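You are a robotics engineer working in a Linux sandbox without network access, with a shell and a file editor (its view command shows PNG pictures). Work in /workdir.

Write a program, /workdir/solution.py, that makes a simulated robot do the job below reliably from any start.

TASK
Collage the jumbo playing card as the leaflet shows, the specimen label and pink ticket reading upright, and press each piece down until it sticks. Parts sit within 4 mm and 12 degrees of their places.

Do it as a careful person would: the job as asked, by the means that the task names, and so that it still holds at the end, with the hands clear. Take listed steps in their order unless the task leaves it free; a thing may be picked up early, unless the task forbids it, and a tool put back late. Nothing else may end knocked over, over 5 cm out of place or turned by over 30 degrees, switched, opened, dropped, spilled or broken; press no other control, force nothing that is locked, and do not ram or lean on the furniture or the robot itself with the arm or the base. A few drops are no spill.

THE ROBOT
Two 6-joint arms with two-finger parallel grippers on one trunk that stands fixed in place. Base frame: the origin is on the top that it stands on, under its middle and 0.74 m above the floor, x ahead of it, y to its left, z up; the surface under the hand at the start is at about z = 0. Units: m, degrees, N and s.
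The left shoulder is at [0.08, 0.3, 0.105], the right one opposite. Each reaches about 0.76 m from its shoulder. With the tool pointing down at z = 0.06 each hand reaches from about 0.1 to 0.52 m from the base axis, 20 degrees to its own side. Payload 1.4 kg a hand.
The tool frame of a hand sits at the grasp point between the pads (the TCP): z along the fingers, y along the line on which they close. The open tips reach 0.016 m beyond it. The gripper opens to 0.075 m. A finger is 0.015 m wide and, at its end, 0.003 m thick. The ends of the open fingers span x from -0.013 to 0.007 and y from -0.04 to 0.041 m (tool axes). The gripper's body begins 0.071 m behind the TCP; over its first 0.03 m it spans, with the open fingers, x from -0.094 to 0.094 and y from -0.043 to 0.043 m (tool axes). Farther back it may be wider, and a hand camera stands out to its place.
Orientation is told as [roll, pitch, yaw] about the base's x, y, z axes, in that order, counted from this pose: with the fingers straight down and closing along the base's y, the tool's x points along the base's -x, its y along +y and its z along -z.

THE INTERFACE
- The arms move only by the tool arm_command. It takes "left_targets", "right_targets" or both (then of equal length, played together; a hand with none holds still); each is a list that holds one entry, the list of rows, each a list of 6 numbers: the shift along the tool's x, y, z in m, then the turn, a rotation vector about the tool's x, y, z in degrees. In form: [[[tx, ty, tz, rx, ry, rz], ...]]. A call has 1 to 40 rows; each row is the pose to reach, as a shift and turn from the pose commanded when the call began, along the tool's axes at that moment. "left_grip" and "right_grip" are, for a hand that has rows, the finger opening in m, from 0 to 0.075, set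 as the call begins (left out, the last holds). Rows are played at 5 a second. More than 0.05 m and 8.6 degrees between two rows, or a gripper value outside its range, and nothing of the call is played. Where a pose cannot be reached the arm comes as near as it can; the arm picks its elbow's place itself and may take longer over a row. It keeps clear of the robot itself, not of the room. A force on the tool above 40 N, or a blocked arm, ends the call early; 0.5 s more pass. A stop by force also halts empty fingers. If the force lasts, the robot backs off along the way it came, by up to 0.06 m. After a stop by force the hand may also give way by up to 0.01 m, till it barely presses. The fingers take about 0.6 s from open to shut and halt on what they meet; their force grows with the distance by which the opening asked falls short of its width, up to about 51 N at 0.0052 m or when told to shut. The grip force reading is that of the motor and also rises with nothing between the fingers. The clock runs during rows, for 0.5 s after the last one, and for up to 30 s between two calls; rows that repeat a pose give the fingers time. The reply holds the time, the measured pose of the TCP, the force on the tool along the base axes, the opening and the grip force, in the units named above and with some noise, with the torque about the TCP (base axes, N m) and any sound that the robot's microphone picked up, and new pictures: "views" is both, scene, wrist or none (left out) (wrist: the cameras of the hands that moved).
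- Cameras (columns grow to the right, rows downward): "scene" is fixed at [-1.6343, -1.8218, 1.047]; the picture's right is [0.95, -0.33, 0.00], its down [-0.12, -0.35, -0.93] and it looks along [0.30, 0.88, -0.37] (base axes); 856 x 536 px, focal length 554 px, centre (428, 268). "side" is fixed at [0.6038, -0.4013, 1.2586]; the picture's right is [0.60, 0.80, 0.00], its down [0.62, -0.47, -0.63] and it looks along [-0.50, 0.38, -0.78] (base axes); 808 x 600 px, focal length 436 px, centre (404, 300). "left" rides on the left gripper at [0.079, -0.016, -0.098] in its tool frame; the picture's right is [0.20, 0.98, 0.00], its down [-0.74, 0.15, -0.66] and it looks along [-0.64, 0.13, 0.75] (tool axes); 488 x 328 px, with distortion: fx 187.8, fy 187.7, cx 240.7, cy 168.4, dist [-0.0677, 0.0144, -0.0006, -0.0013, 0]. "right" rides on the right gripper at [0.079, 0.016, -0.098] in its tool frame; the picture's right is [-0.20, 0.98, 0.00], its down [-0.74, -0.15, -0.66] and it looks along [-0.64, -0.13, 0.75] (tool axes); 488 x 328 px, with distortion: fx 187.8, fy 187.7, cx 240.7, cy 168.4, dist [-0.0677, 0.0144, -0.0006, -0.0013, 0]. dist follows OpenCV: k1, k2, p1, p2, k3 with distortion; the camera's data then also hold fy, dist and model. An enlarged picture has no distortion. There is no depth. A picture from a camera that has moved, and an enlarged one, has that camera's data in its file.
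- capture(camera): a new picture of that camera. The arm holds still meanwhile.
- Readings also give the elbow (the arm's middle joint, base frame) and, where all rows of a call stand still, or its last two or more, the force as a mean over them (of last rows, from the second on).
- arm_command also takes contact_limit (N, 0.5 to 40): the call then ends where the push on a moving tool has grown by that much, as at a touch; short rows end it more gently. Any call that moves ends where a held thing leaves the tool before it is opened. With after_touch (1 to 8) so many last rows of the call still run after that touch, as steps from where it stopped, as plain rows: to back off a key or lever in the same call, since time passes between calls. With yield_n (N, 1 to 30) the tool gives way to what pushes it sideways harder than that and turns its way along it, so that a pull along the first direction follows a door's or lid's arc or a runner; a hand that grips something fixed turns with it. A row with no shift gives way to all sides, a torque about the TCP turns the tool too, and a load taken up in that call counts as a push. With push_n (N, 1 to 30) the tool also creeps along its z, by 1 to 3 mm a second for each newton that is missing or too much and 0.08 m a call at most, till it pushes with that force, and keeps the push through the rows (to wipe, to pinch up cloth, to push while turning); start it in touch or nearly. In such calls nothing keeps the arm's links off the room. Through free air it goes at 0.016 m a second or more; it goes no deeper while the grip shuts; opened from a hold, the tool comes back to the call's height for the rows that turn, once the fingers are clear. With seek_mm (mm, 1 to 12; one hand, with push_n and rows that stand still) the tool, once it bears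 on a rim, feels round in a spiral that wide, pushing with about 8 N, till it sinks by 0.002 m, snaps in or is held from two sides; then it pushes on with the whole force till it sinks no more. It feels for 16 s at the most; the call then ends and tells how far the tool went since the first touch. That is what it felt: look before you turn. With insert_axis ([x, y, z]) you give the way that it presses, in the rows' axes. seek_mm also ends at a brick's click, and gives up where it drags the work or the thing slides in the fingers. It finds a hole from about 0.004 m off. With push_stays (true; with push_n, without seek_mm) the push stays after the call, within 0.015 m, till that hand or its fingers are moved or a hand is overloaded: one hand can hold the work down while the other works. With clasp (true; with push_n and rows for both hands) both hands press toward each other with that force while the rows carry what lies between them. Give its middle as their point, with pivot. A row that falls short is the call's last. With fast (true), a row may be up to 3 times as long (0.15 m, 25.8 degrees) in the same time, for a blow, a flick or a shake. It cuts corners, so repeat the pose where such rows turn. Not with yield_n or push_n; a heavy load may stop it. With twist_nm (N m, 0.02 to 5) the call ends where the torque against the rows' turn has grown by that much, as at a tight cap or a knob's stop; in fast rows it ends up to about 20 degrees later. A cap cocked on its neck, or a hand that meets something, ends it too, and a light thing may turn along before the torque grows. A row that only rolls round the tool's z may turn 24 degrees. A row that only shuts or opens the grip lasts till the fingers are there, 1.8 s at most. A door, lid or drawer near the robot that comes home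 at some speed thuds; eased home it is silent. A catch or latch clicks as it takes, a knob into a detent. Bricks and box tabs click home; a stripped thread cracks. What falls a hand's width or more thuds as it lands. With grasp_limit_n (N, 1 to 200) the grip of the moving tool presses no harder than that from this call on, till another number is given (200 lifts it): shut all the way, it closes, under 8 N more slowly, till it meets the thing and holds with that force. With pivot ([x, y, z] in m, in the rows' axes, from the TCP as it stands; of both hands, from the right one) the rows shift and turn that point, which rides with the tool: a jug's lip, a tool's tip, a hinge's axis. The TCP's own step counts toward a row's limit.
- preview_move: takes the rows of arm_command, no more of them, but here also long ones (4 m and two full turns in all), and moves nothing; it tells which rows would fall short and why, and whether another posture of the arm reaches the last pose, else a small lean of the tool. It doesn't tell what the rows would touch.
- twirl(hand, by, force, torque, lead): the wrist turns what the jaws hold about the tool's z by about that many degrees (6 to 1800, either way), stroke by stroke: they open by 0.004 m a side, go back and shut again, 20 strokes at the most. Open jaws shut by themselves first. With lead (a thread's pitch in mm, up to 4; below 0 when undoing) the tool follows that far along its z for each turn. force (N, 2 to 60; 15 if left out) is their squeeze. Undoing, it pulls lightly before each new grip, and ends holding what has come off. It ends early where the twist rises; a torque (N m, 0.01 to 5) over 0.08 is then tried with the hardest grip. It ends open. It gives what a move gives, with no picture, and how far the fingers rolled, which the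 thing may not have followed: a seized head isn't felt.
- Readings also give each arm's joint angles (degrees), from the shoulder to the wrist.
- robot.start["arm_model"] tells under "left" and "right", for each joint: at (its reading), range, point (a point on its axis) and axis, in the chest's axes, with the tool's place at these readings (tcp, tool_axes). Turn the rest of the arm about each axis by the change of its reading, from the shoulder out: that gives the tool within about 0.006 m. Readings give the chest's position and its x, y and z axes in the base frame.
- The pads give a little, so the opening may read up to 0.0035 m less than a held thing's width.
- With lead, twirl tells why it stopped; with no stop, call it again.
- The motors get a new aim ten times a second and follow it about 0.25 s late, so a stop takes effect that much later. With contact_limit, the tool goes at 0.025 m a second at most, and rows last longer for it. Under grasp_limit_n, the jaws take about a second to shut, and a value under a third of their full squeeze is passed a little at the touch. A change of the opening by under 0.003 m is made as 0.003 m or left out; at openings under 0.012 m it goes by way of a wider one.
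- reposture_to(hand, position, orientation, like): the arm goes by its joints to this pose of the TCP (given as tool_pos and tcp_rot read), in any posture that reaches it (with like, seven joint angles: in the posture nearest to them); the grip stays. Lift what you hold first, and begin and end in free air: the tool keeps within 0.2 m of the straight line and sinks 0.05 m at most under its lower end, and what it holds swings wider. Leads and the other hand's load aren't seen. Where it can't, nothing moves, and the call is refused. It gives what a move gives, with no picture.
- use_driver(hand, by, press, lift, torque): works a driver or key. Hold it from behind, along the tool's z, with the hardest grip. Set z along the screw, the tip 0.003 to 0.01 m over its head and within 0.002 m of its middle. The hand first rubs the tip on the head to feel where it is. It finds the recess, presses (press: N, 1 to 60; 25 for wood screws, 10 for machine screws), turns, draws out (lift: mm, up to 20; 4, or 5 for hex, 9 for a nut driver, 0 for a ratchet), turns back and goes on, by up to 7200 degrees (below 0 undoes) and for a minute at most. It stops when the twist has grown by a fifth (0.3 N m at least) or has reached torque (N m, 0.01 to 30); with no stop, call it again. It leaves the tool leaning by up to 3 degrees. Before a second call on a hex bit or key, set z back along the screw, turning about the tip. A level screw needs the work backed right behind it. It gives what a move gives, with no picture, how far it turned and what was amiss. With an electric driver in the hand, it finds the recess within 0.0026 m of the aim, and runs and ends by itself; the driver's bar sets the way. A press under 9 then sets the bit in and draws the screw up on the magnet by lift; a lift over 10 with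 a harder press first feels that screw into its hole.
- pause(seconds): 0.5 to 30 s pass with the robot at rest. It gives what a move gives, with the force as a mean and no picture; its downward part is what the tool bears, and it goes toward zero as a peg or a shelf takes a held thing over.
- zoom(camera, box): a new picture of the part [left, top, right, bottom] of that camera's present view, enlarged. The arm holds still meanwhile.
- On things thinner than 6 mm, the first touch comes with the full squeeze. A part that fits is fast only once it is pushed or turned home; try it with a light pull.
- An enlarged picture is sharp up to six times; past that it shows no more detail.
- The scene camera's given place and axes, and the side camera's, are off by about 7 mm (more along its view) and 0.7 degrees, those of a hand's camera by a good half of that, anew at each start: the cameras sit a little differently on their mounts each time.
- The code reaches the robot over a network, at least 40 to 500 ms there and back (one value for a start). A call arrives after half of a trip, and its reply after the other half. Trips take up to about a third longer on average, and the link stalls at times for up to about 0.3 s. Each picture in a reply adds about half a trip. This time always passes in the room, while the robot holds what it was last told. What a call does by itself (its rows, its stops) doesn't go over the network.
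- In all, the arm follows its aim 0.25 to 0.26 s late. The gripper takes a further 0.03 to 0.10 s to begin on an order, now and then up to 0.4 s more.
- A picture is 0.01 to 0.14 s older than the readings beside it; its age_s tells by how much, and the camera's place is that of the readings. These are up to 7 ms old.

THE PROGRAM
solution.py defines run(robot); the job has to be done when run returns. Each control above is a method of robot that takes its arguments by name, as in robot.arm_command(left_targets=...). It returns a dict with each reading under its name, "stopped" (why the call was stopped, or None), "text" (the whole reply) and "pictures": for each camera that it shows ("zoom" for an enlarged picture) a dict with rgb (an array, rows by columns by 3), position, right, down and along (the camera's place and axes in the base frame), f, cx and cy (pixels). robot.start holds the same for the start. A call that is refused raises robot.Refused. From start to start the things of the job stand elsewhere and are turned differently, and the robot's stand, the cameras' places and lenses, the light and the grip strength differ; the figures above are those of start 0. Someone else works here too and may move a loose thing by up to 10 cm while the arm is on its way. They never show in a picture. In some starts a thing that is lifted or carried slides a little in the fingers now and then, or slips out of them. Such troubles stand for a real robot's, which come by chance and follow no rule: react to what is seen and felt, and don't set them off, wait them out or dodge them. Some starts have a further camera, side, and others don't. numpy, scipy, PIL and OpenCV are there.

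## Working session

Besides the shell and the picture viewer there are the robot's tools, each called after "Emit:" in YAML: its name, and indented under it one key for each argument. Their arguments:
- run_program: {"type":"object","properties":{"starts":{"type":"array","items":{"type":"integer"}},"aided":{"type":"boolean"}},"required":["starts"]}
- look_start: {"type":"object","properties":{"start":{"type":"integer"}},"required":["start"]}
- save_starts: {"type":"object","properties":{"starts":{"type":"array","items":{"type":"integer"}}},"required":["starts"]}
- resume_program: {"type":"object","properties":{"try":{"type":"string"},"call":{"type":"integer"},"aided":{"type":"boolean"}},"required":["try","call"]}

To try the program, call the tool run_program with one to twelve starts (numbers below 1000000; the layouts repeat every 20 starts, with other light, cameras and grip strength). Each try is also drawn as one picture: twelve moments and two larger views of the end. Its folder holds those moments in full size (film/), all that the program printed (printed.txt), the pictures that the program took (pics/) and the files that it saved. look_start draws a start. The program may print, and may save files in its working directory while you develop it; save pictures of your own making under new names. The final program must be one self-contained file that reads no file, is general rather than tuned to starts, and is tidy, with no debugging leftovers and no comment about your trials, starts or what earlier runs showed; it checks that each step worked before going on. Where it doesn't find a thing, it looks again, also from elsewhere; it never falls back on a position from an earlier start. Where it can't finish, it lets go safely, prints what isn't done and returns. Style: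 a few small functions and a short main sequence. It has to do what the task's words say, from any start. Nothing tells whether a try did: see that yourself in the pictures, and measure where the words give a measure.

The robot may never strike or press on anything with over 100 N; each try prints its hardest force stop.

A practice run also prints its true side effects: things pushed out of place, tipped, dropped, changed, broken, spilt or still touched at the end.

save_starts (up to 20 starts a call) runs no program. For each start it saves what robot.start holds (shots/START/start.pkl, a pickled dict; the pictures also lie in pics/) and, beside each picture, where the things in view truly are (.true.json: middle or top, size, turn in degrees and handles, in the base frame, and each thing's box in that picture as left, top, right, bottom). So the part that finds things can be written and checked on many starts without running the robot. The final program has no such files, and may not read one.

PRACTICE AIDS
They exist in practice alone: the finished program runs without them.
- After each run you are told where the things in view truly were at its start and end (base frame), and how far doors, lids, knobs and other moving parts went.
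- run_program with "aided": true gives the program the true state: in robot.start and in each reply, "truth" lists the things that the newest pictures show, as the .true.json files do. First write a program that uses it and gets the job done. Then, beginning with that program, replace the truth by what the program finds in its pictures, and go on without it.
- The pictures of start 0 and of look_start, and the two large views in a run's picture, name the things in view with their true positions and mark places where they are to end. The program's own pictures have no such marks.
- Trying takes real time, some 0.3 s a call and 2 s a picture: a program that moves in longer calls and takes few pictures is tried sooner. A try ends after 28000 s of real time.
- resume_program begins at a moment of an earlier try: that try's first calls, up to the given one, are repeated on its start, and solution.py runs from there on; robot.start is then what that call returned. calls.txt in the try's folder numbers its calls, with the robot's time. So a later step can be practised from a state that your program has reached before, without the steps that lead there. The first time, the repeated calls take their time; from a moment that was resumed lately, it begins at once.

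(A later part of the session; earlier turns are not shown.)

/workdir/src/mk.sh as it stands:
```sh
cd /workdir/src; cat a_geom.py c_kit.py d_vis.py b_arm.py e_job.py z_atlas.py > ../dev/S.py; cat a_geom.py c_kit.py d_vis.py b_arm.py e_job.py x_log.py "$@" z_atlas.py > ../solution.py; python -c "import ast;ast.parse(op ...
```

```bash
cd /workdir; cat dev/sum.sh; sh dev/sum.sh runs/021_start12 | tail -60; echo ------; cat runs/021_start3/dbg.txt | head -60
```

```text
# brief log of a run
grep -vE "pick gap|loose|spot" $1/dbg.txt | sed -e 's/card moved.*held/held/' -e 's/card moved.*//' | cut -c1-150
   both 0.94 0.95 held [ 0.4 -0.1  3.1] [   0.9    1.1 -179.7] lift 3.5 gap [ 0.2 -1.7 -4.1]
   both 0.90 0.95 held [-1.2 -0.3  1.8] [   1.3    1.2 -179.7] lift 3.5 gap [0.7 1.5 2.1]
   both 0.89 0.95 held [-0.9 -0.4  1.2] [   1.9    1.4 -179.7] lift 3.5 gap [ 1.  -1.7  0.8]
   both 0.89 0.95 held [-0.8 -0.4  1.2] [   2.2    1.9 -179.7] lift 3.5 gap [ 0.7 -0.8 -0.2]
   both 0.95 0.95 
   CHECK leaf [-1.4 -1.1 -2.1] [ 0.3  0.7 -0.1]
   press 26 [-0.2  1.5 15.4] [ 1.7 -0.1 -2. ]
   both 0.95 0.95 
   CHECK leaf [-1.4 -1.1 -1.9] [ 0.1  0.5 -0.2]
leaf right [  0.   0. 180.] call 267
   grip 10.9 12.0 19.8
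   both 0.91 0.94 held [ 0.5 -0.   3.5] [   0.8   -0.2 -179.9] lift 3.5 gap [ -0.5  -1.  -15.9]
   both 0.93 0.93 held [ 0.9 -0.1  2.9] [ -1.2   0.2 180. ] lift 3.5 gap [ 0.7 -0.6 -3.1]
   both 0.93 0.93 held [ 1.  -0.2  2.9] [   1.8    0.2 -179.9] lift 3.5 gap [0.3 0.  0.3]
   both 0.96 0.93 
   CHECK leaf [ 1.1 -0.3 -2. ] [ 0.3  0.4 -0.1]
   press 26 [ 0.3  1.1 18.2] [ 2.   0.3 -1.7]
   both 0.96 0.92 
   CHECK leaf [ 1.2 -0.3 -1.7] [ 0.4  0.2 -0.1]
cornflower right [ 0.  0. 90.] call 295
   grip 32.300000000000004 33.0 10.6
   both 0.95 0.91 held [0.7 0.  4.4] [ -0.8  -1.  -90. ] lift 3.5 gap [ -2.6   0.9 -18. ]
   both 0.95 0.86 held [ 0.7 -0.   4.4] [ -0.8  -1.  -90. ] lift 3.5 gap [ 0.2  1.2 -4. ]
   both 0.95 0.83 held [ 0.7 -0.   4.4] [ -0.8  -1.1 -90. ] lift 3.5 gap [ 0.5 -0.2 -0.2]
   both 0.97 0.90 
   CHECK cornflower [-0.3 -0.6 -0. ] [ 0.2  0.1 -0.1]
   press 26 [ 2.5  0.9 16.6] [-0.1  1.5 -1.2]
   both 0.97 0.88 
   CHECK cornflower [-0.3 -0.6 -0. ] [ 0.2  0.  -0.1]
finch right [ 0.  0. 42.] call 338
   grip 18.700000000000003 21.309955650045293 7.9
   both 0.95 0.92 held [0.3 3.  3.9] [ -0.3  -0.8 -41.8] lift 3.5 gap [ -2.2   1.1 -16.4]
   both 0.95 0.94 held [0.4 3.  3.7] [ -0.3  -0.9 -41.7] lift 3.5 gap [ 0.6  1.7 -4.5]
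   both 0.95 0.94 held [0.3 3.  3.9] [ -0.4  -0.8 -41.7] lift 3.5 gap [0.3 0.1 0.1]
   both 0.97 0.94 
   CHECK finch [ 0.  -0.3  0.5] [-0.6 -0.5 -0. ]
   press 26 [ 1.9 -1.1 16.4] [ 1.5  1.8 -1.1]
   both 0.97 0.94 
   CHECK finch [ 0.  -0.3  0.4] [-0.6 -0.5 -0. ]
wing right [0. 0. 0.] call 368
   grip 10.9 12.0 9.9
   both 0.95 0.91 held [ 0.6 -0.   4. ] [ 0.3 -0.   0.2] lift 3.5 gap [  1.   -3.9 -16.1]
   both 0.73 0.93 held [0.5 1.6 4.8] [ 0.4 -0.2  1.7] lift 3.5 gap [-1.9 -1.  -6.3]
   both 0.59
TROUBLE wing it has slipped away
  on card wing 0.42 [10.2 36.  12.2] 0.1
  on card wing 0.35 [12.3 35.2 12. ] 0.1
TROUBLE wing it is not to be seen
  on card wing 0.29 [10.7 36.6 12.2] 0.0
  on card wing 0.31 [12.2 35.1 12.3] 0.2
TROUBLE wing it is not to be seen
  on card wing 0.41 [10.2 35.8 12.2] 0.2
  on card wing 0.36 [12.2 35.2 11.9] 0.1
TROUBLE wing it is not to be seen
  on card wing 0.33 [10.2 35.6 12.5] 0.1
  on card wing 0.33 [ 44.8 -44.4  12.4] 0.1
TROUBLE wing it is not to be seen
  on card wing 0.28 [10.4 36.  12.2] 0.1
  on card wing 0.36 [ 44.8 -43.9  12.2] 0.0
TROUBLE wing it is not to be seen
------
mount left [ 0.1 -1.3  6.2] 0.97
  spot playing card 0.74 0.96 [368.3  57.7   3.1] -91.8 2.9
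card left [364.9  60.7   0. ] -91.78303857044462 error [ 0.2  2.9 -0. ]
mount right [-2.  -0.1  3.1] 0.98
  spot playing card 0.71 0.56 [368.2  84.3   3. ] -86.7 3.5
  spot playing card 0.49 0.42 [358.6  88.3   7. ] -84.5 5.0
  spot playing card 0.54 0.14 [ 288.3 -335.6    1. ] -85.0 1.4
  spot playing card 0.48 0.15 [ 161.6 -315.5    1.4] -91.9 1.3
  spot playing card 0.64 0.62 [366.   83.6   4.6] -85.9 4.4
  spot playing card 0.46 0.42 [358.3  87.8   7. ] -84.5 4.9
  spot playing card 0.53 0.14 [ 268.1 -338.2   -1.3] -83.8 0.6
  spot playing card 0.49 0.15 [ 161.8 -315.3    0.8] -92.1 1.3
```

```bash
cd /workdir; wc -l src/*.py; cat src/a_geom.py src/c_kit.py src/d_vis.py
```

```text
   57 src/a_geom.py
  172 src/b_arm.py
   54 src/c_kit.py
  234 src/d_vis.py
  280 src/e_job.py
   18 src/x_log.py
   15 src/x_t1.py
   11 src/x_t2.py
   12 src/x_t3.py
   21 src/x_t4.py
   30 src/x_t5.py
    9 src/x_t6.py
  150 src/z_atlas.py
 1063 total
import base64
import itertools

import cv2
import numpy as np
from numpy.linalg import inv, norm
from scipy.optimize import approx_fprime, least_squares
from scipy.spatial.transform import Rotation

MM = 0.001
DEG = np.pi / 180


class Trouble(Exception):
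    """A step did not work."""


def pose(shift=(0, 0, 0), turn=(0, 0, 0)):
    """A 4 x 4 pose from a shift and a rotation vector."""
    T = np.eye(4)
    T[:3, :3] = cv2.Rodrigues(np.array(turn, float))[0]
    T[:3, 3] = shift
    return T


def flat(x=0.0, y=0.0, z=0.0, yaw=0.0):
    return pose((x, y, z), (0, 0, yaw))


def turn_of(T):
    return Rotation.from_matrix(T[:3, :3]).as_rotvec()


def yaw_of(T):
    return np.arctan2(T[1, 0] - T[0, 1], T[0, 0] + T[1, 1])


def tilt_of(T):
    return np.arccos(np.clip(T[2, 2], -1, 1))


def apply(T, points):
    return points @ T[:3, :3].T + T[:3, 3]


def raised(T, height):
    return flat(z=height) @ T


def offset(T, goal):
    """The shift and the turn, in base axes, that take T to the goal."""
    return np.r_[goal[:3, 3] - T[:3, 3], turn_of(goal @ inv(T))]


def turned(T, turn, about):
    """T turned by a rotation vector in base axes about a point."""
    return pose(about) @ pose(turn=turn) @ pose(-about) @ T


THICK = 4 * MM
PRINT_SCALE, PRINT_RIM = 3 / MM, 2 * MM
ANY_WAY = range(0, 180, 18)
BIRD = [(-15.2, -13), (-9.2, -0.6), (-8, 3.5), (-5.1, 6.7), (1.7, 9), (3.1, 13.2), (5.9, 15.7), (9.4, 16.1),
        (13.4, 14.1), (15.4, 10), (15, 6.3), (13, 3.5), (13.4, -1), (12.2, -5.9), (8.2, -10), (2.9, -11.6),
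        (-4.1, -11), (-12.4, -15.7)]

# The kit in the leaflet's order, in mm and degrees: name, shape, size, places on the card (right, up, turn),
# layer, the lines along which the fingers may close on it, and in how many turns the leaflet draws it alike.
KIT = [
    ("playing card", "box", (85, 124), [(0, 0, 0)], 0, [], 1),
    ("sky panel", "box", (56, 84), [(8, 13, 0)], 1, [0], 1),
    ("lace border", "box", (80, 12), [(0, -54, 0)], 1, [90], 2),
    ("script strip", "box", (15, 69), [(-31.5, 5.5, 0)], 1, [0], 1),
    ("pink ticket", "box", (26, 13), [(13.5, -39, 0)], 1, [0, 90], 1),
    ("specimen label", "box", (34, 13), [(-21, -39, 0)], 1, [0, 90], 1),
    ("leaf", "oval", (25, 12), [(-6, -22.1, -8), (22, -22.1, 8)], 2, [90], 2),
    ("cornflower", "oval", (33, 33), [(8, 1.6, 0)], 2, ANY_WAY, 20),
    ("finch", "bird", (31, 32), [(8.3, 37, 0)], 2, [132], 1),
    ("wing", "oval", (20, 12), [(9, 35.5, 40)], 3, [90], 2),
    ("number label", "box", (38, 12), [(-31.6, 17.1, 90)], 2, [90], 2),
    ("white flower", "oval", (23, 23), [(8, 1.6, 0)], 3, ANY_WAY, 14),
    ("yellow centre", "oval", (13, 13), [(8, 1.6, 0)], 4, ANY_WAY, 20),
]


class Part:
    """A flat part. Its frame lies in the middle of its top: x to the print's right, y to the print's top."""

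    def __init__(self, name, shape, size, place, layer, grips, alike, art):
        self.name, self.grips, self.alike, self.art = name, grips, alike, art
        self.size = np.array(size) * MM
        self.place = flat(place[0] * MM, place[1] * MM, layer * THICK, place[2] * DEG)
        around = np.linspace(0, 2 * np.pi, 40, endpoint=False)
        outline = {"box": np.array([(1, 1), (-1, 1), (-1, -1), (1, -1)]) * self.size / 2,
                   "oval": np.c_[np.cos(around), np.sin(around)] * self.size / 2,
                   "bird": np.array(BIRD) * MM}[shape]
        self.outline = np.c_[outline, np.zeros(len(outline))]
        self.solid = np.vstack([self.outline, self.outline - (0, 0, THICK)])
        self.radius = norm(outline, axis=1).max()
        self.pose = None


def unpack_kit():
    sheet = cv2.imdecode(np.frombuffer(base64.b64decode(PRINTS), np.uint8), cv2.IMREAD_COLOR)[..., ::-1]
    parts, left = [], 0
    for name, shape, size, places, *rest in KIT:
        width, height = np.round((np.array(size) * MM + 2 * PRINT_RIM) * PRINT_SCALE).astype(int)
        art = sheet[:height, left:left + width].astype(np.float32)
        parts += [Part(name, shape, size, place, *rest, art) for place in places]
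        left += width
    return parts


GOOD, SURE = 0.7, 0.92
INSIDE = -0.6 * MM
# Sections through a finger in mm: height, near and far edge, inner face, outer face at the near and far edge.
FINGER = [(0, -6.2, 6, 0.1, 2.85, 2.3), (26.7, -6.3, 29, 0.8, 7.55, 4), (70, -6.4, 63.3, 3.5, 25.8, 26.2)]


def finger_solids(opening):
    """The two fingers as convex point sets in the hand frame."""
    solids = []
    for side in (1, -1):
        rings = [[(x * MM, side * (opening / 2 + y * MM), height * MM)
                  for x, y in ((near, inner), (far, inner), (near, outer_near), (far, outer_far))]
                 for height, near, far, inner, outer_near, outer_far in FINGER]
        solids += [np.array(lower + upper) for lower, upper in zip(rings, rings[1:])]
    return solids


def camera_pose(picture):
    return pose(picture["position"], turn_of(np.c_[picture["right"], picture["down"], picture["along"]]))


class View:
    """A picture without distortion, with its camera's pose and the solids that hide parts of it."""

    def __init__(self, picture, hand, mount, hiders):
        self.rgb, self.hand, self.camera, self.hiders = picture["rgb"].astype(np.float32), hand, hand @ mount, hiders
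        f = picture["f"]
        self.lens = np.array([[f, 0, picture["cx"] - 0.5], [0, f, picture["cy"] - 0.5], [0, 0, 1]])

    def project(self, points):
        rays = apply(inv(self.camera), points) @ self.lens.T
        return rays[..., :2] / rays[..., 2:]

    def holds(self, pixel, margin):
        return np.all(pixel > margin) and np.all(pixel < np.array(self.rgb.shape[1::-1]) - margin)

    def sharpness(self, T):
        """Pixels to the metre at T."""
        return self.lens[0, 0] / norm(T[:3, 3] - self.camera[:3, 3])


def outline_of(view, solids):
    """Points on the solids' joint outline in the view, and its outward normals in the picture."""
    hulls = [solid[cv2.convexHull(view.project(solid).astype(np.float32), returnPoints=False)[:, 0]] for solid in solids]
    rings, points, normals = [view.project(hull).astype(np.float32) for hull in hulls], [], []
    for hull, ring in zip(hulls, rings):
        for start, end, (dx, dy) in zip(np.roll(hull, 1, axis=0), hull, ring - np.roll(ring, 1, axis=0)):
            normal = np.array([dy, -dx]) / np.hypot(dx, dy)
            for point in np.linspace(start, end, int(np.hypot(dx, dy) / 4) + 3)[1:-1]:
                beside = view.project(point) + 2 * normal
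                if view.holds(beside, 15) and all(cv2.pointPolygonTest(other, beside, False) < 0 for other in rings):
                    points.append(point)
                    normals.append(normal)
    return np.array(points), np.array(normals)


def fit_outline(view, solids, camera):
    """Moves the camera till the dark solids' outline lies on edges. Gives its pose and the share that does."""
    light, change = np.log(view.rgb.max(axis=2) + 20), np.zeros(6)
    view.camera = camera
    for reach in (45, 30, 15, 6, 3):
        points, normals = outline_of(view, solids)
        steps = np.arange(-reach, reach, 0.25)
        probes = (view.project(points)[:, None] + steps[:, None] * normals[:, None]).astype(np.float32)
        profiles = cv2.remap(cv2.GaussianBlur(light, (0, 0), 1 + reach / 30), probes, None, cv2.INTER_CUBIC,
                             borderMode=cv2.BORDER_REPLICATE)
        edges = probes[np.arange(len(points)), np.argmax(profiles[:, 8:] - profiles[:, :-8], axis=1) + 4]

        def misfit(x):
            view.camera = camera @ pose(x[:3] * MM, x[3:] * DEG)
            gaps = np.sum((view.project(points) - edges) * normals, axis=1)
            return np.r_[np.arctan(gaps / (reach / 4)) * 0.5, x[:3] / 4, x[3:] / 0.4]

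        change = least_squares(misfit, change).x
    return camera @ pose(change[:3] * MM, change[3:] * DEG), np.mean(abs(misfit(change)[:-6]) < 0.5)


class Plan:
    """A view redrawn square on the plane of pose T, out to `half` on either side, with `scale` pixels a metre."""

    def __init__(self, view, T, half, scale):
        self.view, self.T, self.scale = view, T, scale
        self.eye = apply(inv(T), view.camera[:3, 3])
        self.middle = np.ceil(np.ones(2) * half * scale)
        self.size = tuple((2 * self.middle + 1).astype(int))
        to_plane = np.array([[1, 0, -self.middle[0]], [0, -1, self.middle[1]], [0, 0, scale]])
        warp = view.lens @ (inv(view.camera) @ T)[:3, [0, 1, 3]] @ to_plane
        flags = cv2.INTER_LINEAR | cv2.WARP_INVERSE_MAP
        self.seen = cv2.warpPerspective(shrunk(view.rgb, view.sharpness(T) / scale), warp, self.size, flags=flags,
                                        borderMode=cv2.BORDER_REPLICATE)
        self.clear = cv2.warpPerspective(np.ones(view.rgb.shape[:2], np.uint8), warp, self.size, flags=flags)
        for solid in view.hiders:
            self.hide(self.clear, apply(inv(T), solid))

    def pixels(self, points):
        rays = points - self.eye
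        on_plane = self.eye[:2] + rays[:, :2] * (self.eye[2] / np.maximum(-rays[:, 2:], 5 * MM))
        return (on_plane * (1, -1) * self.scale + self.middle).astype(np.float32)

    def hide(self, mask, solid):
        hull = np.round(cv2.convexHull(self.pixels(solid))).astype(np.int32)
        cv2.fillConvexPoly(mask, hull, 0)
        cv2.polylines(mask, [hull], True, 0, max(1, round(1.6 * MM * self.scale)))

    def draw(self, members, rim):
        """How the (part, pose in T) pairs should look: colours, where they show, and their heights."""
        colours, heights = np.zeros_like(self.seen), np.zeros(self.clear.shape)
        shown = np.zeros_like(self.clear)
        for part, at in sorted(members, key=lambda member: member[1][2, 3]):
            corners = np.array([(0, 0, 0), (0.01, 0, 0), (0, 0.01, 0)])
            in_print = corners[:, :2] * (1, -1) * PRINT_SCALE + (np.array(part.art.shape[1::-1]) - 1) / 2
            warp = cv2.getAffineTransform(in_print.astype(np.float32), self.pixels(apply(at, corners)))
            art = cv2.warpAffine(shrunk(part.art, PRINT_SCALE / self.scale), warp, self.size,
                                 borderMode=cv2.BORDER_REPLICATE)
            edge = [np.round(self.pixels(apply(at, part.outline)) * 16).astype(np.int32)]
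            face = cv2.fillPoly(np.zeros_like(shown), edge, 1, shift=4)
            cv2.polylines(face, edge, True, int(rim > 0), max(1, round(2 * abs(rim) * self.scale)), shift=4)
            self.hide(shown, apply(at, part.solid))
            face = face > 0
            colours[face], heights[face], shown[face] = art[face], at[2, 3], 1
        return colours, shown, heights


def shrunk(image, factor):
    """The image smoothed for being sampled that many times more coarsely."""
    return cv2.GaussianBlur(image, (0, 0), 0.45 * np.sqrt(factor ** 2 - 1)) if factor > 1.2 else image


def pattern(image, mask):
    """The image's fine pattern within the mask, free of shading and colour cast."""
    weight = np.dstack([mask] * 3).astype(np.float32)
    fine, coarse = (cv2.GaussianBlur(np.sqrt(image + 8) * weight, (0, 0), sigma)
                    / (cv2.GaussianBlur(weight, (0, 0), sigma) + 1e-4) for sigma in (1.0, 3.5))
    detail = (fine - coarse) / (coarse + 1e-3)
    return detail * weight / np.sqrt(np.sum(detail ** 2 * weight) / (weight.sum() + 1) + 1e-9)


def tints(image, mask):
    """Brightness and, weighing more, hue. What lies outside the mask takes the commonest colour."""
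    layers = np.log(image + 10) @ np.float32([(0.33, 5, 1.5), (0.33, -5, 1.5), (0.33, 0, -3)])
    return (layers - np.median(layers[mask > 0], axis=0)) * mask[..., None] if mask.any() else layers * 0


def extent(members):
    return abs(np.vstack([apply(at, part.outline) for part, at in members])[:, :2]).max(0) + 4 * MM


def scales(view, T, members):
    """The coarsest and the finest scale at which a group is compared with the view."""
    finest = min(PRINT_SCALE, view.sharpness(T))
    return min(finest, max(1 / MM, 24 / extent(members).max())), finest


def refine(view, T, members, tilt):
    """Fits the pose of a rigid group of parts to the view, coarse to fine. Gives (likeness, pose)."""
    guess, half, likeness = T, extent(members), 0
    stiffness = np.diag([(5 * MM) ** -2] * 3 + [tilt ** -2] * 2 + [(5 * DEG) ** -2])
    for scale in np.geomspace(*scales(view, T, members), 3).repeat(3):
        plan = Plan(view, T, half, scale)
        colours, shown, heights = plan.draw(members, INSIDE)
        mask = shown & plan.clear
        rows, columns = np.nonzero(cv2.erode(mask, np.ones((3, 3))))
        if len(rows) < max(20, 0.1 * shown.sum()):
            return 0, guess
        seen, model = pattern(plan.seen, mask), pattern(colours, mask)
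        down, right = (slope[rows, columns] for slope in np.gradient((seen + model) * scale / 2, axis=(0, 1)))
        seen, model = seen[rows, columns], model[rows, columns]
        rays = np.c_[columns - plan.middle[0], plan.middle[1] - rows, 0 * rows] / scale - plan.eye
        points = plan.eye + rays * (1 - heights[rows, columns, None] / plan.eye[2])
        slopes = np.stack([right, -down, (right * rays[:, :1] - down * rays[:, 1:2]) / plan.eye[2]], axis=-1)
        J = np.concatenate([slopes, np.cross(points[:, None], slopes)], axis=-1).reshape(-1, 6)
        likeness = np.sum(seen * model) / (norm(seen) * norm(model) + 1e-9)
        weights = np.repeat(0.01 / max(1 - likeness, 0.03) / (1 + np.mean((model - seen) ** 2, axis=1)), 3)
        moved = offset(np.eye(4), inv(guess) @ T)
        step = np.linalg.solve(J.T * weights @ J + stiffness, J.T * weights @ (model - seen).ravel() - stiffness @ moved)
        T = T @ pose(step[:3], step[3:])
    return likeness, T


def search(view, T, members, reach, turns, scale, rim, feature=tints):
    """Slides and turns a group over its plane. Gives the best (likeness, pose) for each turn, best first."""
    wide = Plan(view, T, norm(extent(members)) + reach + 2 / scale, scale)
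    seen, found = feature(wide.seen, wide.clear), []
    for turn in turns:
        group = [(part, flat(yaw=turn) @ at) for part, at in members]
        near = Plan(view, T, extent(group), scale)
        colours, shown, _ = near.draw(group, rim)
        model, weight = feature(colours, shown), shown.astype(np.float32)
        model = (model - model[shown > 0].mean(0)) * weight[..., None]
        left, top = (wide.middle - near.middle - np.ceil(reach * scale)).astype(int)
        window = seen[top:len(seen) - top, left:seen.shape[1] - left]
        *sums, squares = (cv2.matchTemplate(layer, weight, cv2.TM_CCORR)
                          for layer in (*cv2.split(window), np.sum(window ** 2, axis=2)))
        power = squares - np.sum(np.square(sums), axis=0) / weight.sum() + np.sum(model ** 2)
        _, best, _, corner = cv2.minMaxLoc(2 * cv2.matchTemplate(window, model, cv2.TM_CCORR) / power)
        found.append((best, T @ flat(*(corner - np.ceil(reach * scale)) * (1, -1) / scale, 0, turn)))
    return sorted(found, key=lambda item: -item[0])


def all_turns(part, scale):
    """Turns that lie two or three pixels apart at the part's rim."""
    return np.linspace(0, 2 * np.pi, 4 * int(part.radius * scale * 0.6 + 1), endpoint=False)


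def best_fit(view, found, members, tilt):
    """Refines the first few distinct finds. Gives the best (likeness, pose)."""
    starts = []
    for _, T in found:
        if all(norm(offset(T, other) / np.repeat([1.5 * MM, 10 * DEG], 3)) > 1 for other in starts):
            starts.append(T)
    return max((refine(view, T, members, tilt) for T in starts[:4]), key=lambda item: item[0])


def identify(view, guess, members, reach):
    """Finds a group near the guess, however it is turned: by its outline on the board, or by its print alone."""
    part = members[0][0]
    coarse, fine = (min(pixels / min(part.radius, 24 * MM), view.sharpness(guess)) for pixels in (12, 24))
    outlined = search(view, guess, members, reach, all_turns(part, coarse), coarse, PRINT_RIM)[0][1]
    best = (0, guess)
    for middle, within in ((outlined, 2.5 * MM), (guess, reach)):
        if best[0] < SURE:
            found = search(view, middle, members, within, all_turns(part, fine), fine, INSIDE)
            best = max(best, best_fit(view, found, members, 3 * DEG), key=lambda item: item[0])
    return best


def track(view, guess, members, reach=6 * MM, tilt=1.5 * DEG):
    """Finds a group close to where it is expected, whatever lies round it. Gives (likeness, pose)."""
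    scale, turns = scales(view, guess, members)[0], np.array([0, -4, 4]) * DEG
    found = [search(view, guess, members, reach, turns, scale, rim, feature)[0]
             for rim, feature in ((INSIDE, tints), (INSIDE, pattern), (PRINT_RIM, tints))]
    return best_fit(view, found + [(0, guess)], members, tilt)
```

```bash
cd /workdir; cat src/b_arm.py
```

```text
# The hand frame lies between the ends of the fingers: z up, y along the closing line.
HAND = pose((-1 * MM, 0, 16 * MM), (0, np.pi, 0))
JOINTS = [0, 1, 3, 4, 5, 6]
WIDE = 0.075


class Arm:
    """An arm and its camera. Poses are those of the hand frame, with heights counted from the card's face."""

    def __init__(self, robot, side):
        self.robot, self.side = robot, side
        model, chest = robot.start["arm_model"][side], np.array(robot.start["chest position"])
        self.rest = np.array(model["at"])[JOINTS] * DEG
        self.low, self.high = np.array(model["range"])[JOINTS].T * DEG
        self.points = np.array(model["point"])[JOINTS] + chest
        self.axes = np.array(model["axis"])[JOINTS]
        self.axes /= norm(self.axes, axis=1, keepdims=True)
        self.home = pose(model["tcp"] + chest, turn_of(np.array(model["tool_axes"]).T)) @ HAND
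        self.friction = np.array([[0.5, 1.1, 0.7, 0.55, 0.6, 0.6], [0.5, 1.4, 0.8, 0.6, 0.6, 0.6]]) * DEG
        self.error = flat(z=-0.01)
        self.note(robot.start)
        self.aim = self.read()
        self.lens = robot.start["pictures"][side]
        self.given_mount = self.mount = inv(self.aim) @ camera_pose(self.lens)
        self.card, self.adrift = None, False

    def forward(self, q, error=np.eye(4)):
        """The hand's pose and Jacobian at these joint angles, as read or with an error ahead of the last joint."""
        T, axes, points = np.eye(4), [], []
        for axis, point, angle, before in zip(self.axes, self.points, q - self.rest, [np.eye(4)] * 5 + [error]):
            T = T @ before
            axes.append(T[:3, :3] @ axis)
            points.append(apply(T, point))
            T = T @ turned(np.eye(4), axis * angle, point)
        T = T @ self.home
        return T, np.vstack([np.cross(axes, T[:3, 3] - points).T, np.transpose(axes)])

    def solve(self, goal, error=np.eye(4), q=None):
        """Joint angles for a pose, and how far they keep from their limits."""
        q = self.rest if q is None else q
        for _ in range(30):
            T, J = self.forward(q, error)
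            step = np.linalg.solve(J.T @ J + 1e-5 * np.eye(6), J.T @ offset(T, goal))
            q = q + step * min(1, 0.5 / (abs(step).max() + 1e-9))
            if abs(step).max() < 1e-4:
                return q, min(*(q - self.low), *(self.high - q))
        return q, -np.pi

    def room(self, goal):
        return self.solve(goal, self.error)[1]

    def reach(self, goal):
        """Joint angles for the goal, with the fingers leaning outward where the wrist needs it."""
        across = np.cross(goal[:3, 3] - self.points[0], (0, 0, 1))
        for lean in np.arange(0, 40, 2) * DEG:
            q, room = self.solve(turned(goal, across / norm(across) * lean, goal[:3, 3]), self.error)
            if room > 2 * DEG:
                return q
        raise Trouble("out of reach")

    def read(self):
        turn = Rotation.from_euler("xyz", self.reply[self.side + "_tcp_rot"], degrees=True).as_rotvec()
        return pose(self.reply[self.side + "_tool_pos"], turn) @ pose(turn=(0, np.pi, 0)) @ HAND

    def note(self, reply):
        self.reply = reply
        self.q = self.solve(self.read(), q=np.array(reply[self.side + "_joint angles"])[JOINTS] * DEG)[0]

    def hand(self):
        return self.forward(self.q, self.error)[0]

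    def opening(self):
        return self.reply[self.side + "_width"]

    def play(self, poses, opening=None, **options):
        rows = [np.r_[D[:3, 3], turn_of(D) / DEG] for D in HAND @ inv(self.aim) @ np.array(poses) @ inv(HAND)]
        lead_in = min(int(max(norm(rows[0][:3]) / 0.03, norm(rows[0][3:]) / 7)), 4)
        rows = [*np.linspace(0, rows[0], lead_in + 2)[1:-1], *rows]
        options[self.side + "_targets"] = [np.array(rows).tolist()]
        if opening is not None:
            options[self.side + "_grip"] = min(opening, WIDE)
        self.note(self.robot.arm_command(**options))
        self.aim = poses[-1]
        if self.reply["stopped"] or "out of reach" in self.reply["text"]:
            print("CUT", self.reply["stopped"], self.reply["text"])  #DEV
            self.aim, self.adrift = self.read(), True
            raise Trouble(self.reply["stopped"] or "out of reach")

    def regain(self):
        """After a call was cut short: rises into free air and gives the arm a known aim again."""
        self.play([raised(self.aim, height * MM) for height in range(5, 45, 5)])
        position, orientation = (self.reply[self.side + name] for name in ("_tool_pos", "_tcp_rot"))
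        self.aim, self.adrift = self.read(), False
        self.note(self.robot.reposture_to(hand=self.side, position=position, orientation=orientation,
                                          like=self.reply[self.side + "_joint angles"]))

    def grip(self, opening, force=10):
        self.play([self.aim] * 6, opening, grasp_limit_n=force)

    def path(self, goal, pace):
        """Joint angles on the way to the goal, and how far ahead of them each joint's friction needs the aim."""
        end = self.reach(goal)
        way = np.sign(end - self.q) * (abs(end - self.q) > 0.08 * DEG)
        count = max(2, norm(offset(self.hand(), goal)[:3]) / pace + 1, abs(end - self.q).max() / (4 * DEG) + 1)
        return np.linspace(self.q, end, min(int(count), 34) + 1)[1:], way * np.where(way > 0, *self.friction), way

    def go(self, goal, opening=None, pace=20 * MM):
        """Moves through free air and learns the joints' friction from how far they fall short."""
        path, ahead, way = self.path(goal, pace)
        aims = [*path + ahead, path[-1] + ahead, path[-1] + (self.friction[0] - self.friction[1]) / 2]
        self.play([self.forward(q)[0] for q in aims], opening)
        short = np.clip((path[-1] - self.q) * way, -0.4 * DEG, 0.4 * DEG)
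        self.friction = np.clip(self.friction + 0.3 * short * [way > 0, way < 0], 0, 2 * DEG)

    def bear_down(self, depth):
        """Aims that far below the hand and holds still. Gives the force with which it is held up."""
        path, ahead, _ = self.path(raised(self.hand(), -depth), 4 * MM)
        self.play([self.forward(q + ahead)[0] for q in [*path] + [path[-1]] * 8])
        return self.reply[self.side + "_wrist_force"][2]

    def is_at(self, goal, slack, clearance=None):
        """Whether the hand is at the goal. With a clearance it may be lower, and must stay once that is used up."""
        gap = offset(self.hand(), goal)
        if clearance and gap[2] > 0:
            if gap[2] > clearance:
                return True
            gap[2] = 0
        return norm(gap[:2]) < slack and abs(gap[2]) < 1.2 * slack and norm(gap[3:]) < 2.5 * DEG

    def settle(self, goal, slack, clearance=None):
        for _ in range(8):
            self.go(goal, pace=6 * MM)
            if self.is_at(goal, slack, clearance):
                break

    def look(self, points=None):
        """A view that holds these points, or else all that the camera sees."""
        size = np.array(self.lens["rgb"].shape[1::-1])
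        middle, half = size / 2, size / 2
        if points is not None:
            rays = apply(inv(self.hand() @ self.mount), points)
            rays = np.clip(rays[:, :2] / rays[:, 2:], -1.5, 1.5)
            spread = np.sum(rays ** 2, axis=1, keepdims=True)
            rays *= 1 + self.lens["dist"][0] * spread + self.lens["dist"][1] * spread ** 2
            pixels = rays * self.lens["f"] + (self.lens["cx"], self.lens["cy"])
            half = half * np.clip((np.ptp(pixels, axis=0) / size).max(), 1 / 6, 1)
            middle = np.clip((pixels.min(0) + pixels.max(0)) / 2, half, size - half)
        picture = self.robot.zoom(camera=self.side, box=[*middle - half, *middle + half])["pictures"]["zoom"]
        self.q = self.solve(camera_pose(picture) @ inv(self.given_mount), q=self.q)[0]
        hand = self.hand()
        return View(picture, hand, self.mount, [apply(hand, solid) for solid in finger_solids(self.opening())])

    def find_mount(self):
        """Fits the camera's true place on the hand to the outline of the open fingers."""
        solids = finger_solids(self.opening())
        view = self.look(apply(self.hand(), np.vstack(solids[::2]) * 1.15))
        mount, share = fit_outline(view, solids, self.given_mount)
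        print("mount", self.side, offset(self.given_mount, mount)[:3] * 1e3, round(share, 2))  #DEV
        if share > 0.7:
            self.mount = mount
        return share > 0.7

    def level(self, card):
        """Corrects the hand's pose so that the card as seen lies level at height 0. Gives that correction."""
        fix = turned(np.eye(4), np.cross(card[:3, 2], (0, 0, 1)), self.hand()[:3, 3])
        fix = raised(fix, -(fix @ card)[2, 3])
        wrist = self.forward(np.r_[self.q[:5], self.rest[5]])[0] @ inv(self.home)
        self.error = inv(wrist) @ fix @ wrist @ self.error
        self.card = fix @ card
        return fix
```

```bash
cd /workdir; cat src/e_job.py src/x_t6.py src/x_log.py; cat mk.sh
```

```text
TRAVEL = 30 * MM
BITE = 3.5 * MM
CLEARANCE = 3.5 * MM
PRESS = 10
# Where a hand looks from (x ahead, y toward its own side): for the card, and from the card for the other parts.
CARD_LOOKOUTS = [(0.34, 0.05), (0.27, 0.05), (0.4, 0.05), (0.34, 0.18), (0.25, 0.18)]
PART_LOOKOUTS = [[(-0.05, 0.19), (0.06, 0.19)], [(0.06, 0.07), (-0.05, 0.07), (-0.12, 0.13)],
                 [(-0.12, 0.27), (-0.03, 0.31), (0.07, 0.29)]]
WAITING = (0.3, 0.44)


def station(arm, spot, origin=(0, 0)):
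    return flat(origin[0] + spot[0], origin[1] + spot[1] * (1 if arm.side == "left" else -1), 0.09)


def alone(part):
    return [(part, np.eye(4))]


def surround(part, T, margin):
    """Corners of a box round the part."""
    return apply(T, np.array([(1, 1, 0), (-1, 1, 0), (-1, -1, 0), (1, -1, 0)]) * [*part.size / 2 + margin, 0])


def travel(arm, goal, opening=None):
    """Up to the travelling height, across, and down to the goal."""
    here = arm.hand()
    if norm(offset(here, goal)[:2]) > 10 * MM:
        if here[2, 3] < TRAVEL - 5 * MM:
            arm.go(raised(here, TRAVEL - here[2, 3]), pace=8 * MM)
        if goal[2, 3] < TRAVEL - 5 * MM:
            arm.go(raised(goal, TRAVEL - goal[2, 3]), opening)
    arm.go(goal, opening)


def rest(arm):
    goal = station(arm, WAITING)
    if norm(offset(arm.hand(), goal)[:3]) > 0.03:
        travel(arm, goal, WIDE)


class Collage:
    """The job's state. A part's pose is kept in the card's frame, and each arm has its own idea of the card's."""

    def __init__(self, robot):
        self.arms = [Arm(robot, "left"), Arm(robot, "right")]
        self.card, *self.parts = unpack_kit()
        self.stuck = [(self.card, np.eye(4))]

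    def use(self, arm):
        for other in self.arms:
            if other is not arm:
                rest(other)

    def spot(self, arm, view, members, height):
        """Looks for a group anywhere in a wide view and makes sure with a close one. Gives its pose or None."""
        part, eye = members[0][0], view.camera[:3, 3]
        scale = min(0.8 / MM, 12 / part.radius)
        turns = all_turns(part, scale)[:1 if part.alike > 2 else None]
        score, guess = search(view, flat(eye[0] + 0.07, eye[1], height), members, 0.17, turns, scale, PRINT_RIM)[0]
        if score < 0.42:
            return None
        likeness, T = identify(arm.look(surround(part, guess, 12 * MM)), guess, members, 10 * MM)
        print("  spot", part.name, "%.2f %.2f" % (score, likeness), T[:3, 3] * 1e3, round(yaw_of(T) / DEG, 1), round(tilt_of(T) / DEG, 1))  #DEV
        return T if likeness > max(GOOD, 1.08 - score / 2) and abs(T[2, 3]) < 0.035 else None

    def find_card(self, arm):
        self.use(arm)
        for spot in CARD_LOOKOUTS * 2:
            travel(arm, station(arm, spot))
            if arm.mount is arm.given_mount and not arm.find_mount():
                continue
            card = self.spot(arm, arm.look(), self.stuck, 0)
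            if card is not None:
                arm.level(card)
                print("card", arm.side, arm.card[:3, 3] * 1e3, yaw_of(arm.card) / DEG, "error", turn_of(arm.error) / DEG)  #DEV
                return
        raise Trouble("the playing card is not to be seen")

    def refind_card(self, arm):
        """Follows a card that was moved, so that the loose parts keep their places on the board."""
        before = arm.card
        self.find_card(arm)
        moved = inv(before) @ arm.card
        for other in self.arms:
            if other is not arm:
                other.card = other.card @ moved
        for part in self.parts:
            if part.pose is not None and part not in dict(self.stuck):
                part.pose = inv(moved) @ part.pose

    def scan(self, arm, goal):
        """Looks from there for all parts whose places are not known."""
        self.use(arm)
        travel(arm, goal, WIDE)
        view = arm.look()
        known = [part for part in self.parts if part.pose is not None]
        view.hiders += [apply(arm.card @ part.pose, part.solid * 1.3) for part in known]
        for part in self.parts:
            T = self.spot(arm, view, alone(part), 8 * MM) if part.pose is None else None
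            if T is not None:
                part.pose = inv(arm.card) @ T
                view.hiders.append(apply(T, part.solid * 1.3))

    def scan_card(self, arm, part):
        """Looks for a part that has fallen onto the collage."""
        self.use(arm)
        travel(arm, flat(arm.card[0, 3] + 0.02, arm.card[1, 3], 0.05), WIDE)
        view = arm.look(surround(self.card, arm.card, 15 * MM))
        view.hiders += [apply(arm.card @ at, other.solid) for other, at in self.stuck if other.art is part.art]
        likeness, T = identify(view, raised(arm.card, part.place[2, 3]), alone(part), 0.075)
        print("  on card", part.name, "%.2f" % likeness, (inv(arm.card) @ T)[:3, 3] * 1e3, round(tilt_of(T) / DEG, 1))  #DEV
        if likeness > 0.8:
            part.pose = inv(arm.card) @ T

    def find(self, part, arms, fallen):
        """Looks from one place after another until the part is found."""
        for spots in PART_LOOKOUTS:
            for arm in arms:
                if part.pose is None and fallen and spots is PART_LOOKOUTS[0]:
                    self.scan_card(arm, part)
                for spot in spots:
                    if part.pose is None:
                        self.scan(arm, station(arm, spot, arm.card[:2, 3]))
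        if part.pose is None:
            raise Trouble("it is not to be seen")

    def plan(self, part):
        """Chooses the arm, the hand's pose in the part's frame, and the opening that the part fills."""
        options = []
        for arm in self.arms:
            far = norm((arm.card @ part.pose)[:2, 3] - arm.points[0, :2])
            for angle, flip, lean in itertools.product(part.grips, (0, 180), (0, 6, -6, 12, -12, 18, -18)):
                hold = flat(yaw=(angle + flip - 90) * DEG)
                low, high = np.sort(apply(inv(hold), part.outline)[:, 1])[[0, -1]]
                hold = hold @ pose((0, (low + high) / 2, -BITE), (0, lean * DEG, 0))
                cost = abs(lean) + 30 * far + abs(yaw_of(arm.card @ part.place @ hold)) * 2
                options.append((cost, arm, hold, high - low))
        options.sort(key=lambda option: option[0])
        for needed in (7 * DEG, 2.5 * DEG):
            for _, arm, hold, width in options:
                ends = [arm.card @ at @ hold for at in (part.place, part.pose)]
                if all(arm.room(raised(end, up)) > needed for end in ends for up in (12 * MM, 0)):
                    return arm, hold, width
        raise Trouble("out of reach")

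    def see_loose(self, arm, part, reach):
        guess = arm.card @ part.pose
        view = arm.look(surround(part, guess, reach))
        view.hiders += [apply(arm.card @ at, other.solid) for other, at in self.stuck if other.art is part.art]
        likeness, T = track(view, guess, alone(part), reach)
        if likeness < SURE:
            likeness, T = max((likeness, T), identify(view, guess, alone(part), reach), key=lambda item: item[0])
        print("   loose %.2f" % likeness, T[:3, 3] * 1e3, "%.1f" % (yaw_of(T) / DEG), "tilt %.1f" % (tilt_of(T) / DEG), "moved", offset(guess, T)[:3] * 1e3)  #DEV
        if likeness < GOOD:
            part.pose = None
            raise Trouble("it is not where it lay")
        if tilt_of(T) < 4 * DEG:
            T = flat(*T[:3, 3], yaw_of(T))
        part.pose = inv(arm.card) @ T
        return T

    def pick(self, arm, part, hold, width):
        self.use(arm)
        travel(arm, raised(arm.card @ part.pose @ hold, 22 * MM), width + 20 * MM)
        arm.settle(raised(self.see_loose(arm, part, 25 * MM) @ hold, 8 * MM), 2 * MM)
        for _ in range(5):
            goal = self.see_loose(arm, part, 6 * MM) @ hold
            print("   pick gap", offset(arm.hand(), goal)[:3] * 1e3)  #DEV
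            if arm.is_at(goal, 1.2 * MM):
                break
            arm.settle(goal, 0.9 * MM)
        else:
            raise Trouble("the hand does not get to it")
        arm.grip(0)
        print("   grip", arm.opening() * 1e3, width * 1e3, arm.reply[arm.side + "_gripper_force"])  #DEV
        held = inv(arm.hand()) @ arm.card @ part.pose
        held[1, 3] = inv(hold)[1, 3]
        if not width - 4.5 * MM < arm.opening() < width + 2.5 * MM:
            raise Trouble("the grip missed")
        return held

    def see_both(self, arm, part, guess):
        """Looks at the collage and at a part on or above its place. Gives the part's pose."""
        around = [surround(part, T, max(12 * MM, 30 * MM - part.size.min() / 2)) for T in (guess, arm.card @ part.place)]
        view = arm.look(np.vstack(around))
        likeness, T = track(view, guess, alone(part), 8 * MM)
        if likeness < GOOD:
            print("   both %.2f" % likeness)  #DEV
            part.pose = None
            raise Trouble("it has slipped away")
        view.hiders.append(apply(T, part.solid))
        card_likeness, card = track(view, arm.card, self.stuck, 15 * MM)
        if card_likeness < GOOD:
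            print("   both %.2f %.2f" % (likeness, card_likeness))  #DEV
            raise Trouble("the card is not where it lay")
        old = arm.card  #DEV
        fix = arm.level(card)
        print("   both %.2f %.2f" % (likeness, card_likeness), "card moved", offset(old, arm.card)[[0, 1, 5]] * [1e3, 1e3, 57.3], "fix", offset(view.hand, fix @ view.hand)[2:5] * [1e3, 57.3, 57.3], end=" ")  #DEV
        return fix @ T

    def floor(self, points):
        """The greatest height of the collage near these points of the card frame."""
        return max(at[2, 3] for part, at in self.stuck for point in apply(inv(at), points)[:, :2]
                   if part is self.card
                   or cv2.pointPolygonTest(part.outline[:, :2].astype(np.float32), point, True) > -2 * MM)

    def lay(self, arm, part, held):
        """Carries the held part to its place and lets go of it just above."""
        tips = np.array([(x, side * (arm.opening() / 2 + y), 0)
                         for x in (-6 * MM, 0, 6 * MM) for y in (1 * MM, 4 * MM, 7 * MM) for side in (1, -1)])
        part.pose = None
        travel(arm, raised(arm.card @ part.place @ inv(held), 20 * MM))
        for step in range(8):
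            T = self.see_both(arm, part, arm.hand() @ held)
            held = inv(arm.hand()) @ T
            ends = apply(part.place @ inv(held), tips)
            lift = max(CLEARANCE, self.floor(ends) - ends[:, 2].min() + 1.5 * MM)
            goal = raised(arm.card @ part.place @ inv(held), lift)
            print("held", held[:3, 3] * 1e3, turn_of(held) / DEG, "lift %.1f" % (lift * 1e3), "gap", offset(arm.hand(), goal)[:3] * 1e3)  #DEV
            if arm.is_at(goal, 1.1 * MM, lift - 0.3 * MM):
                break
            if step == 0:
                arm.settle(raised(goal, 4 * MM), 2 * MM)
            else:
                arm.settle(goal, 0.8 * MM, lift - 0.3 * MM)
        arm.grip(arm.opening() + 9 * MM)

    def check(self, arm, part):
        """Lifts the hand off the part and makes sure that it lies in its place."""
        arm.go(raised(arm.hand(), 14 * MM), pace=4 * MM)
        arm.grip(WIDE)
        T = self.see_both(arm, part, arm.card @ part.place)
        part.pose = inv(arm.card) @ T
        gap = offset(part.place, part.pose)
        print("\n   CHECK", part.name, gap[:3] * 1e3, gap[3:] / DEG)  #DEV
        if norm(gap[:2]) > 3.3 * MM or norm(gap[3:]) > 10 * DEG:
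            raise Trouble("it lies askew")

    def press(self, arm, part):
        """Presses the part's middle with the shut fingers."""
        top = flat(*(arm.card @ part.pose)[:2, 3], part.place[2, 3], yaw_of(arm.hand()))
        arm.go(raised(top, 8 * MM), 0)
        arm.grip(0, 30)
        arm.settle(raised(top, 2.5 * MM), 1.2 * MM, 2 * MM)
        for depth in (26 * MM, 36 * MM, 46 * MM):
            force = arm.bear_down(depth)
            print("   press %2.0f" % (depth * 1e3), np.array(arm.reply[arm.side + "_wrist_force"]), offset(top, arm.hand())[:3] * 1e3)  #DEV
            if force > PRESS and abs(offset(top, arm.hand())[2]) < 4.5 * MM:
                return
        raise Trouble("the press did not bear on it")

    def add(self, part):
        """Sticks one part into its place, starting afresh when a step fails."""
        for tries_left in range(5, -1, -1):
            try:
                self.find(part, self.arms, tries_left < 5)
                arm, hold, width = self.plan(part)
                print(part.name, arm.side, turn_of(hold) / DEG, "call", arm.robot.n)  #DEV
                self.lay(arm, part, self.pick(arm, part, hold, width))
                self.check(arm, part)
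                self.press(arm, part)
                self.check(arm, part)
                self.stuck.append((part, part.pose))
                return
            except Trouble as trouble:
                print("TROUBLE", part.name, trouble)  #DEV
                self.let_go()
                if not tries_left:
                    raise

    def let_go(self):
        for arm in self.arms:
            if arm.adrift:
                arm.regain()
            if arm.opening() < WIDE - 5 * MM:
                arm.grip(arm.opening() + 9 * MM)
                arm.go(raised(arm.hand(), 15 * MM), pace=5 * MM)
def run(robot):
    robot=Log(robot)
    c=Collage(robot)
    for arm in c.arms: c.find_card(arm)
    for part in c.parts:
        robot.tag=part.name
        try: c.add(part)
        except Trouble: break
    for a in c.arms: rest(a)
import pickle
np.set_printoptions(precision=1,suppress=True,linewidth=200)
class Log:
    def __init__(s,robot):
        s.robot=robot; s.start=robot.start; s.Refused=robot.Refused; s.n=0; s.f=open('log.pkl','wb'); s.tag=''
        s.put('start',{},robot.start)
    def put(s,name,kw,r):
        r=dict(r); r['pictures']={c:{k:v for k,v in p.items() if k!='rgb'} for c,p in r.get('pictures',{}).items()}
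        pickle.dump((s.n,s.tag,name,kw,r),s.f); s.f.flush(); s.n+=1
    def __getattr__(s,name):
        def call(**kw):
            r=getattr(s.robot,name)(**kw); s.put(name,kw,r); return r
        return call
import builtins
_dbg=[]
def print(*a,**k):
    if not _dbg: _dbg.append(open('dbg.txt','w'))
    builtins.print(*a,file=_dbg[0],flush=True,**k)cat: mk.sh: No such file or directory
```

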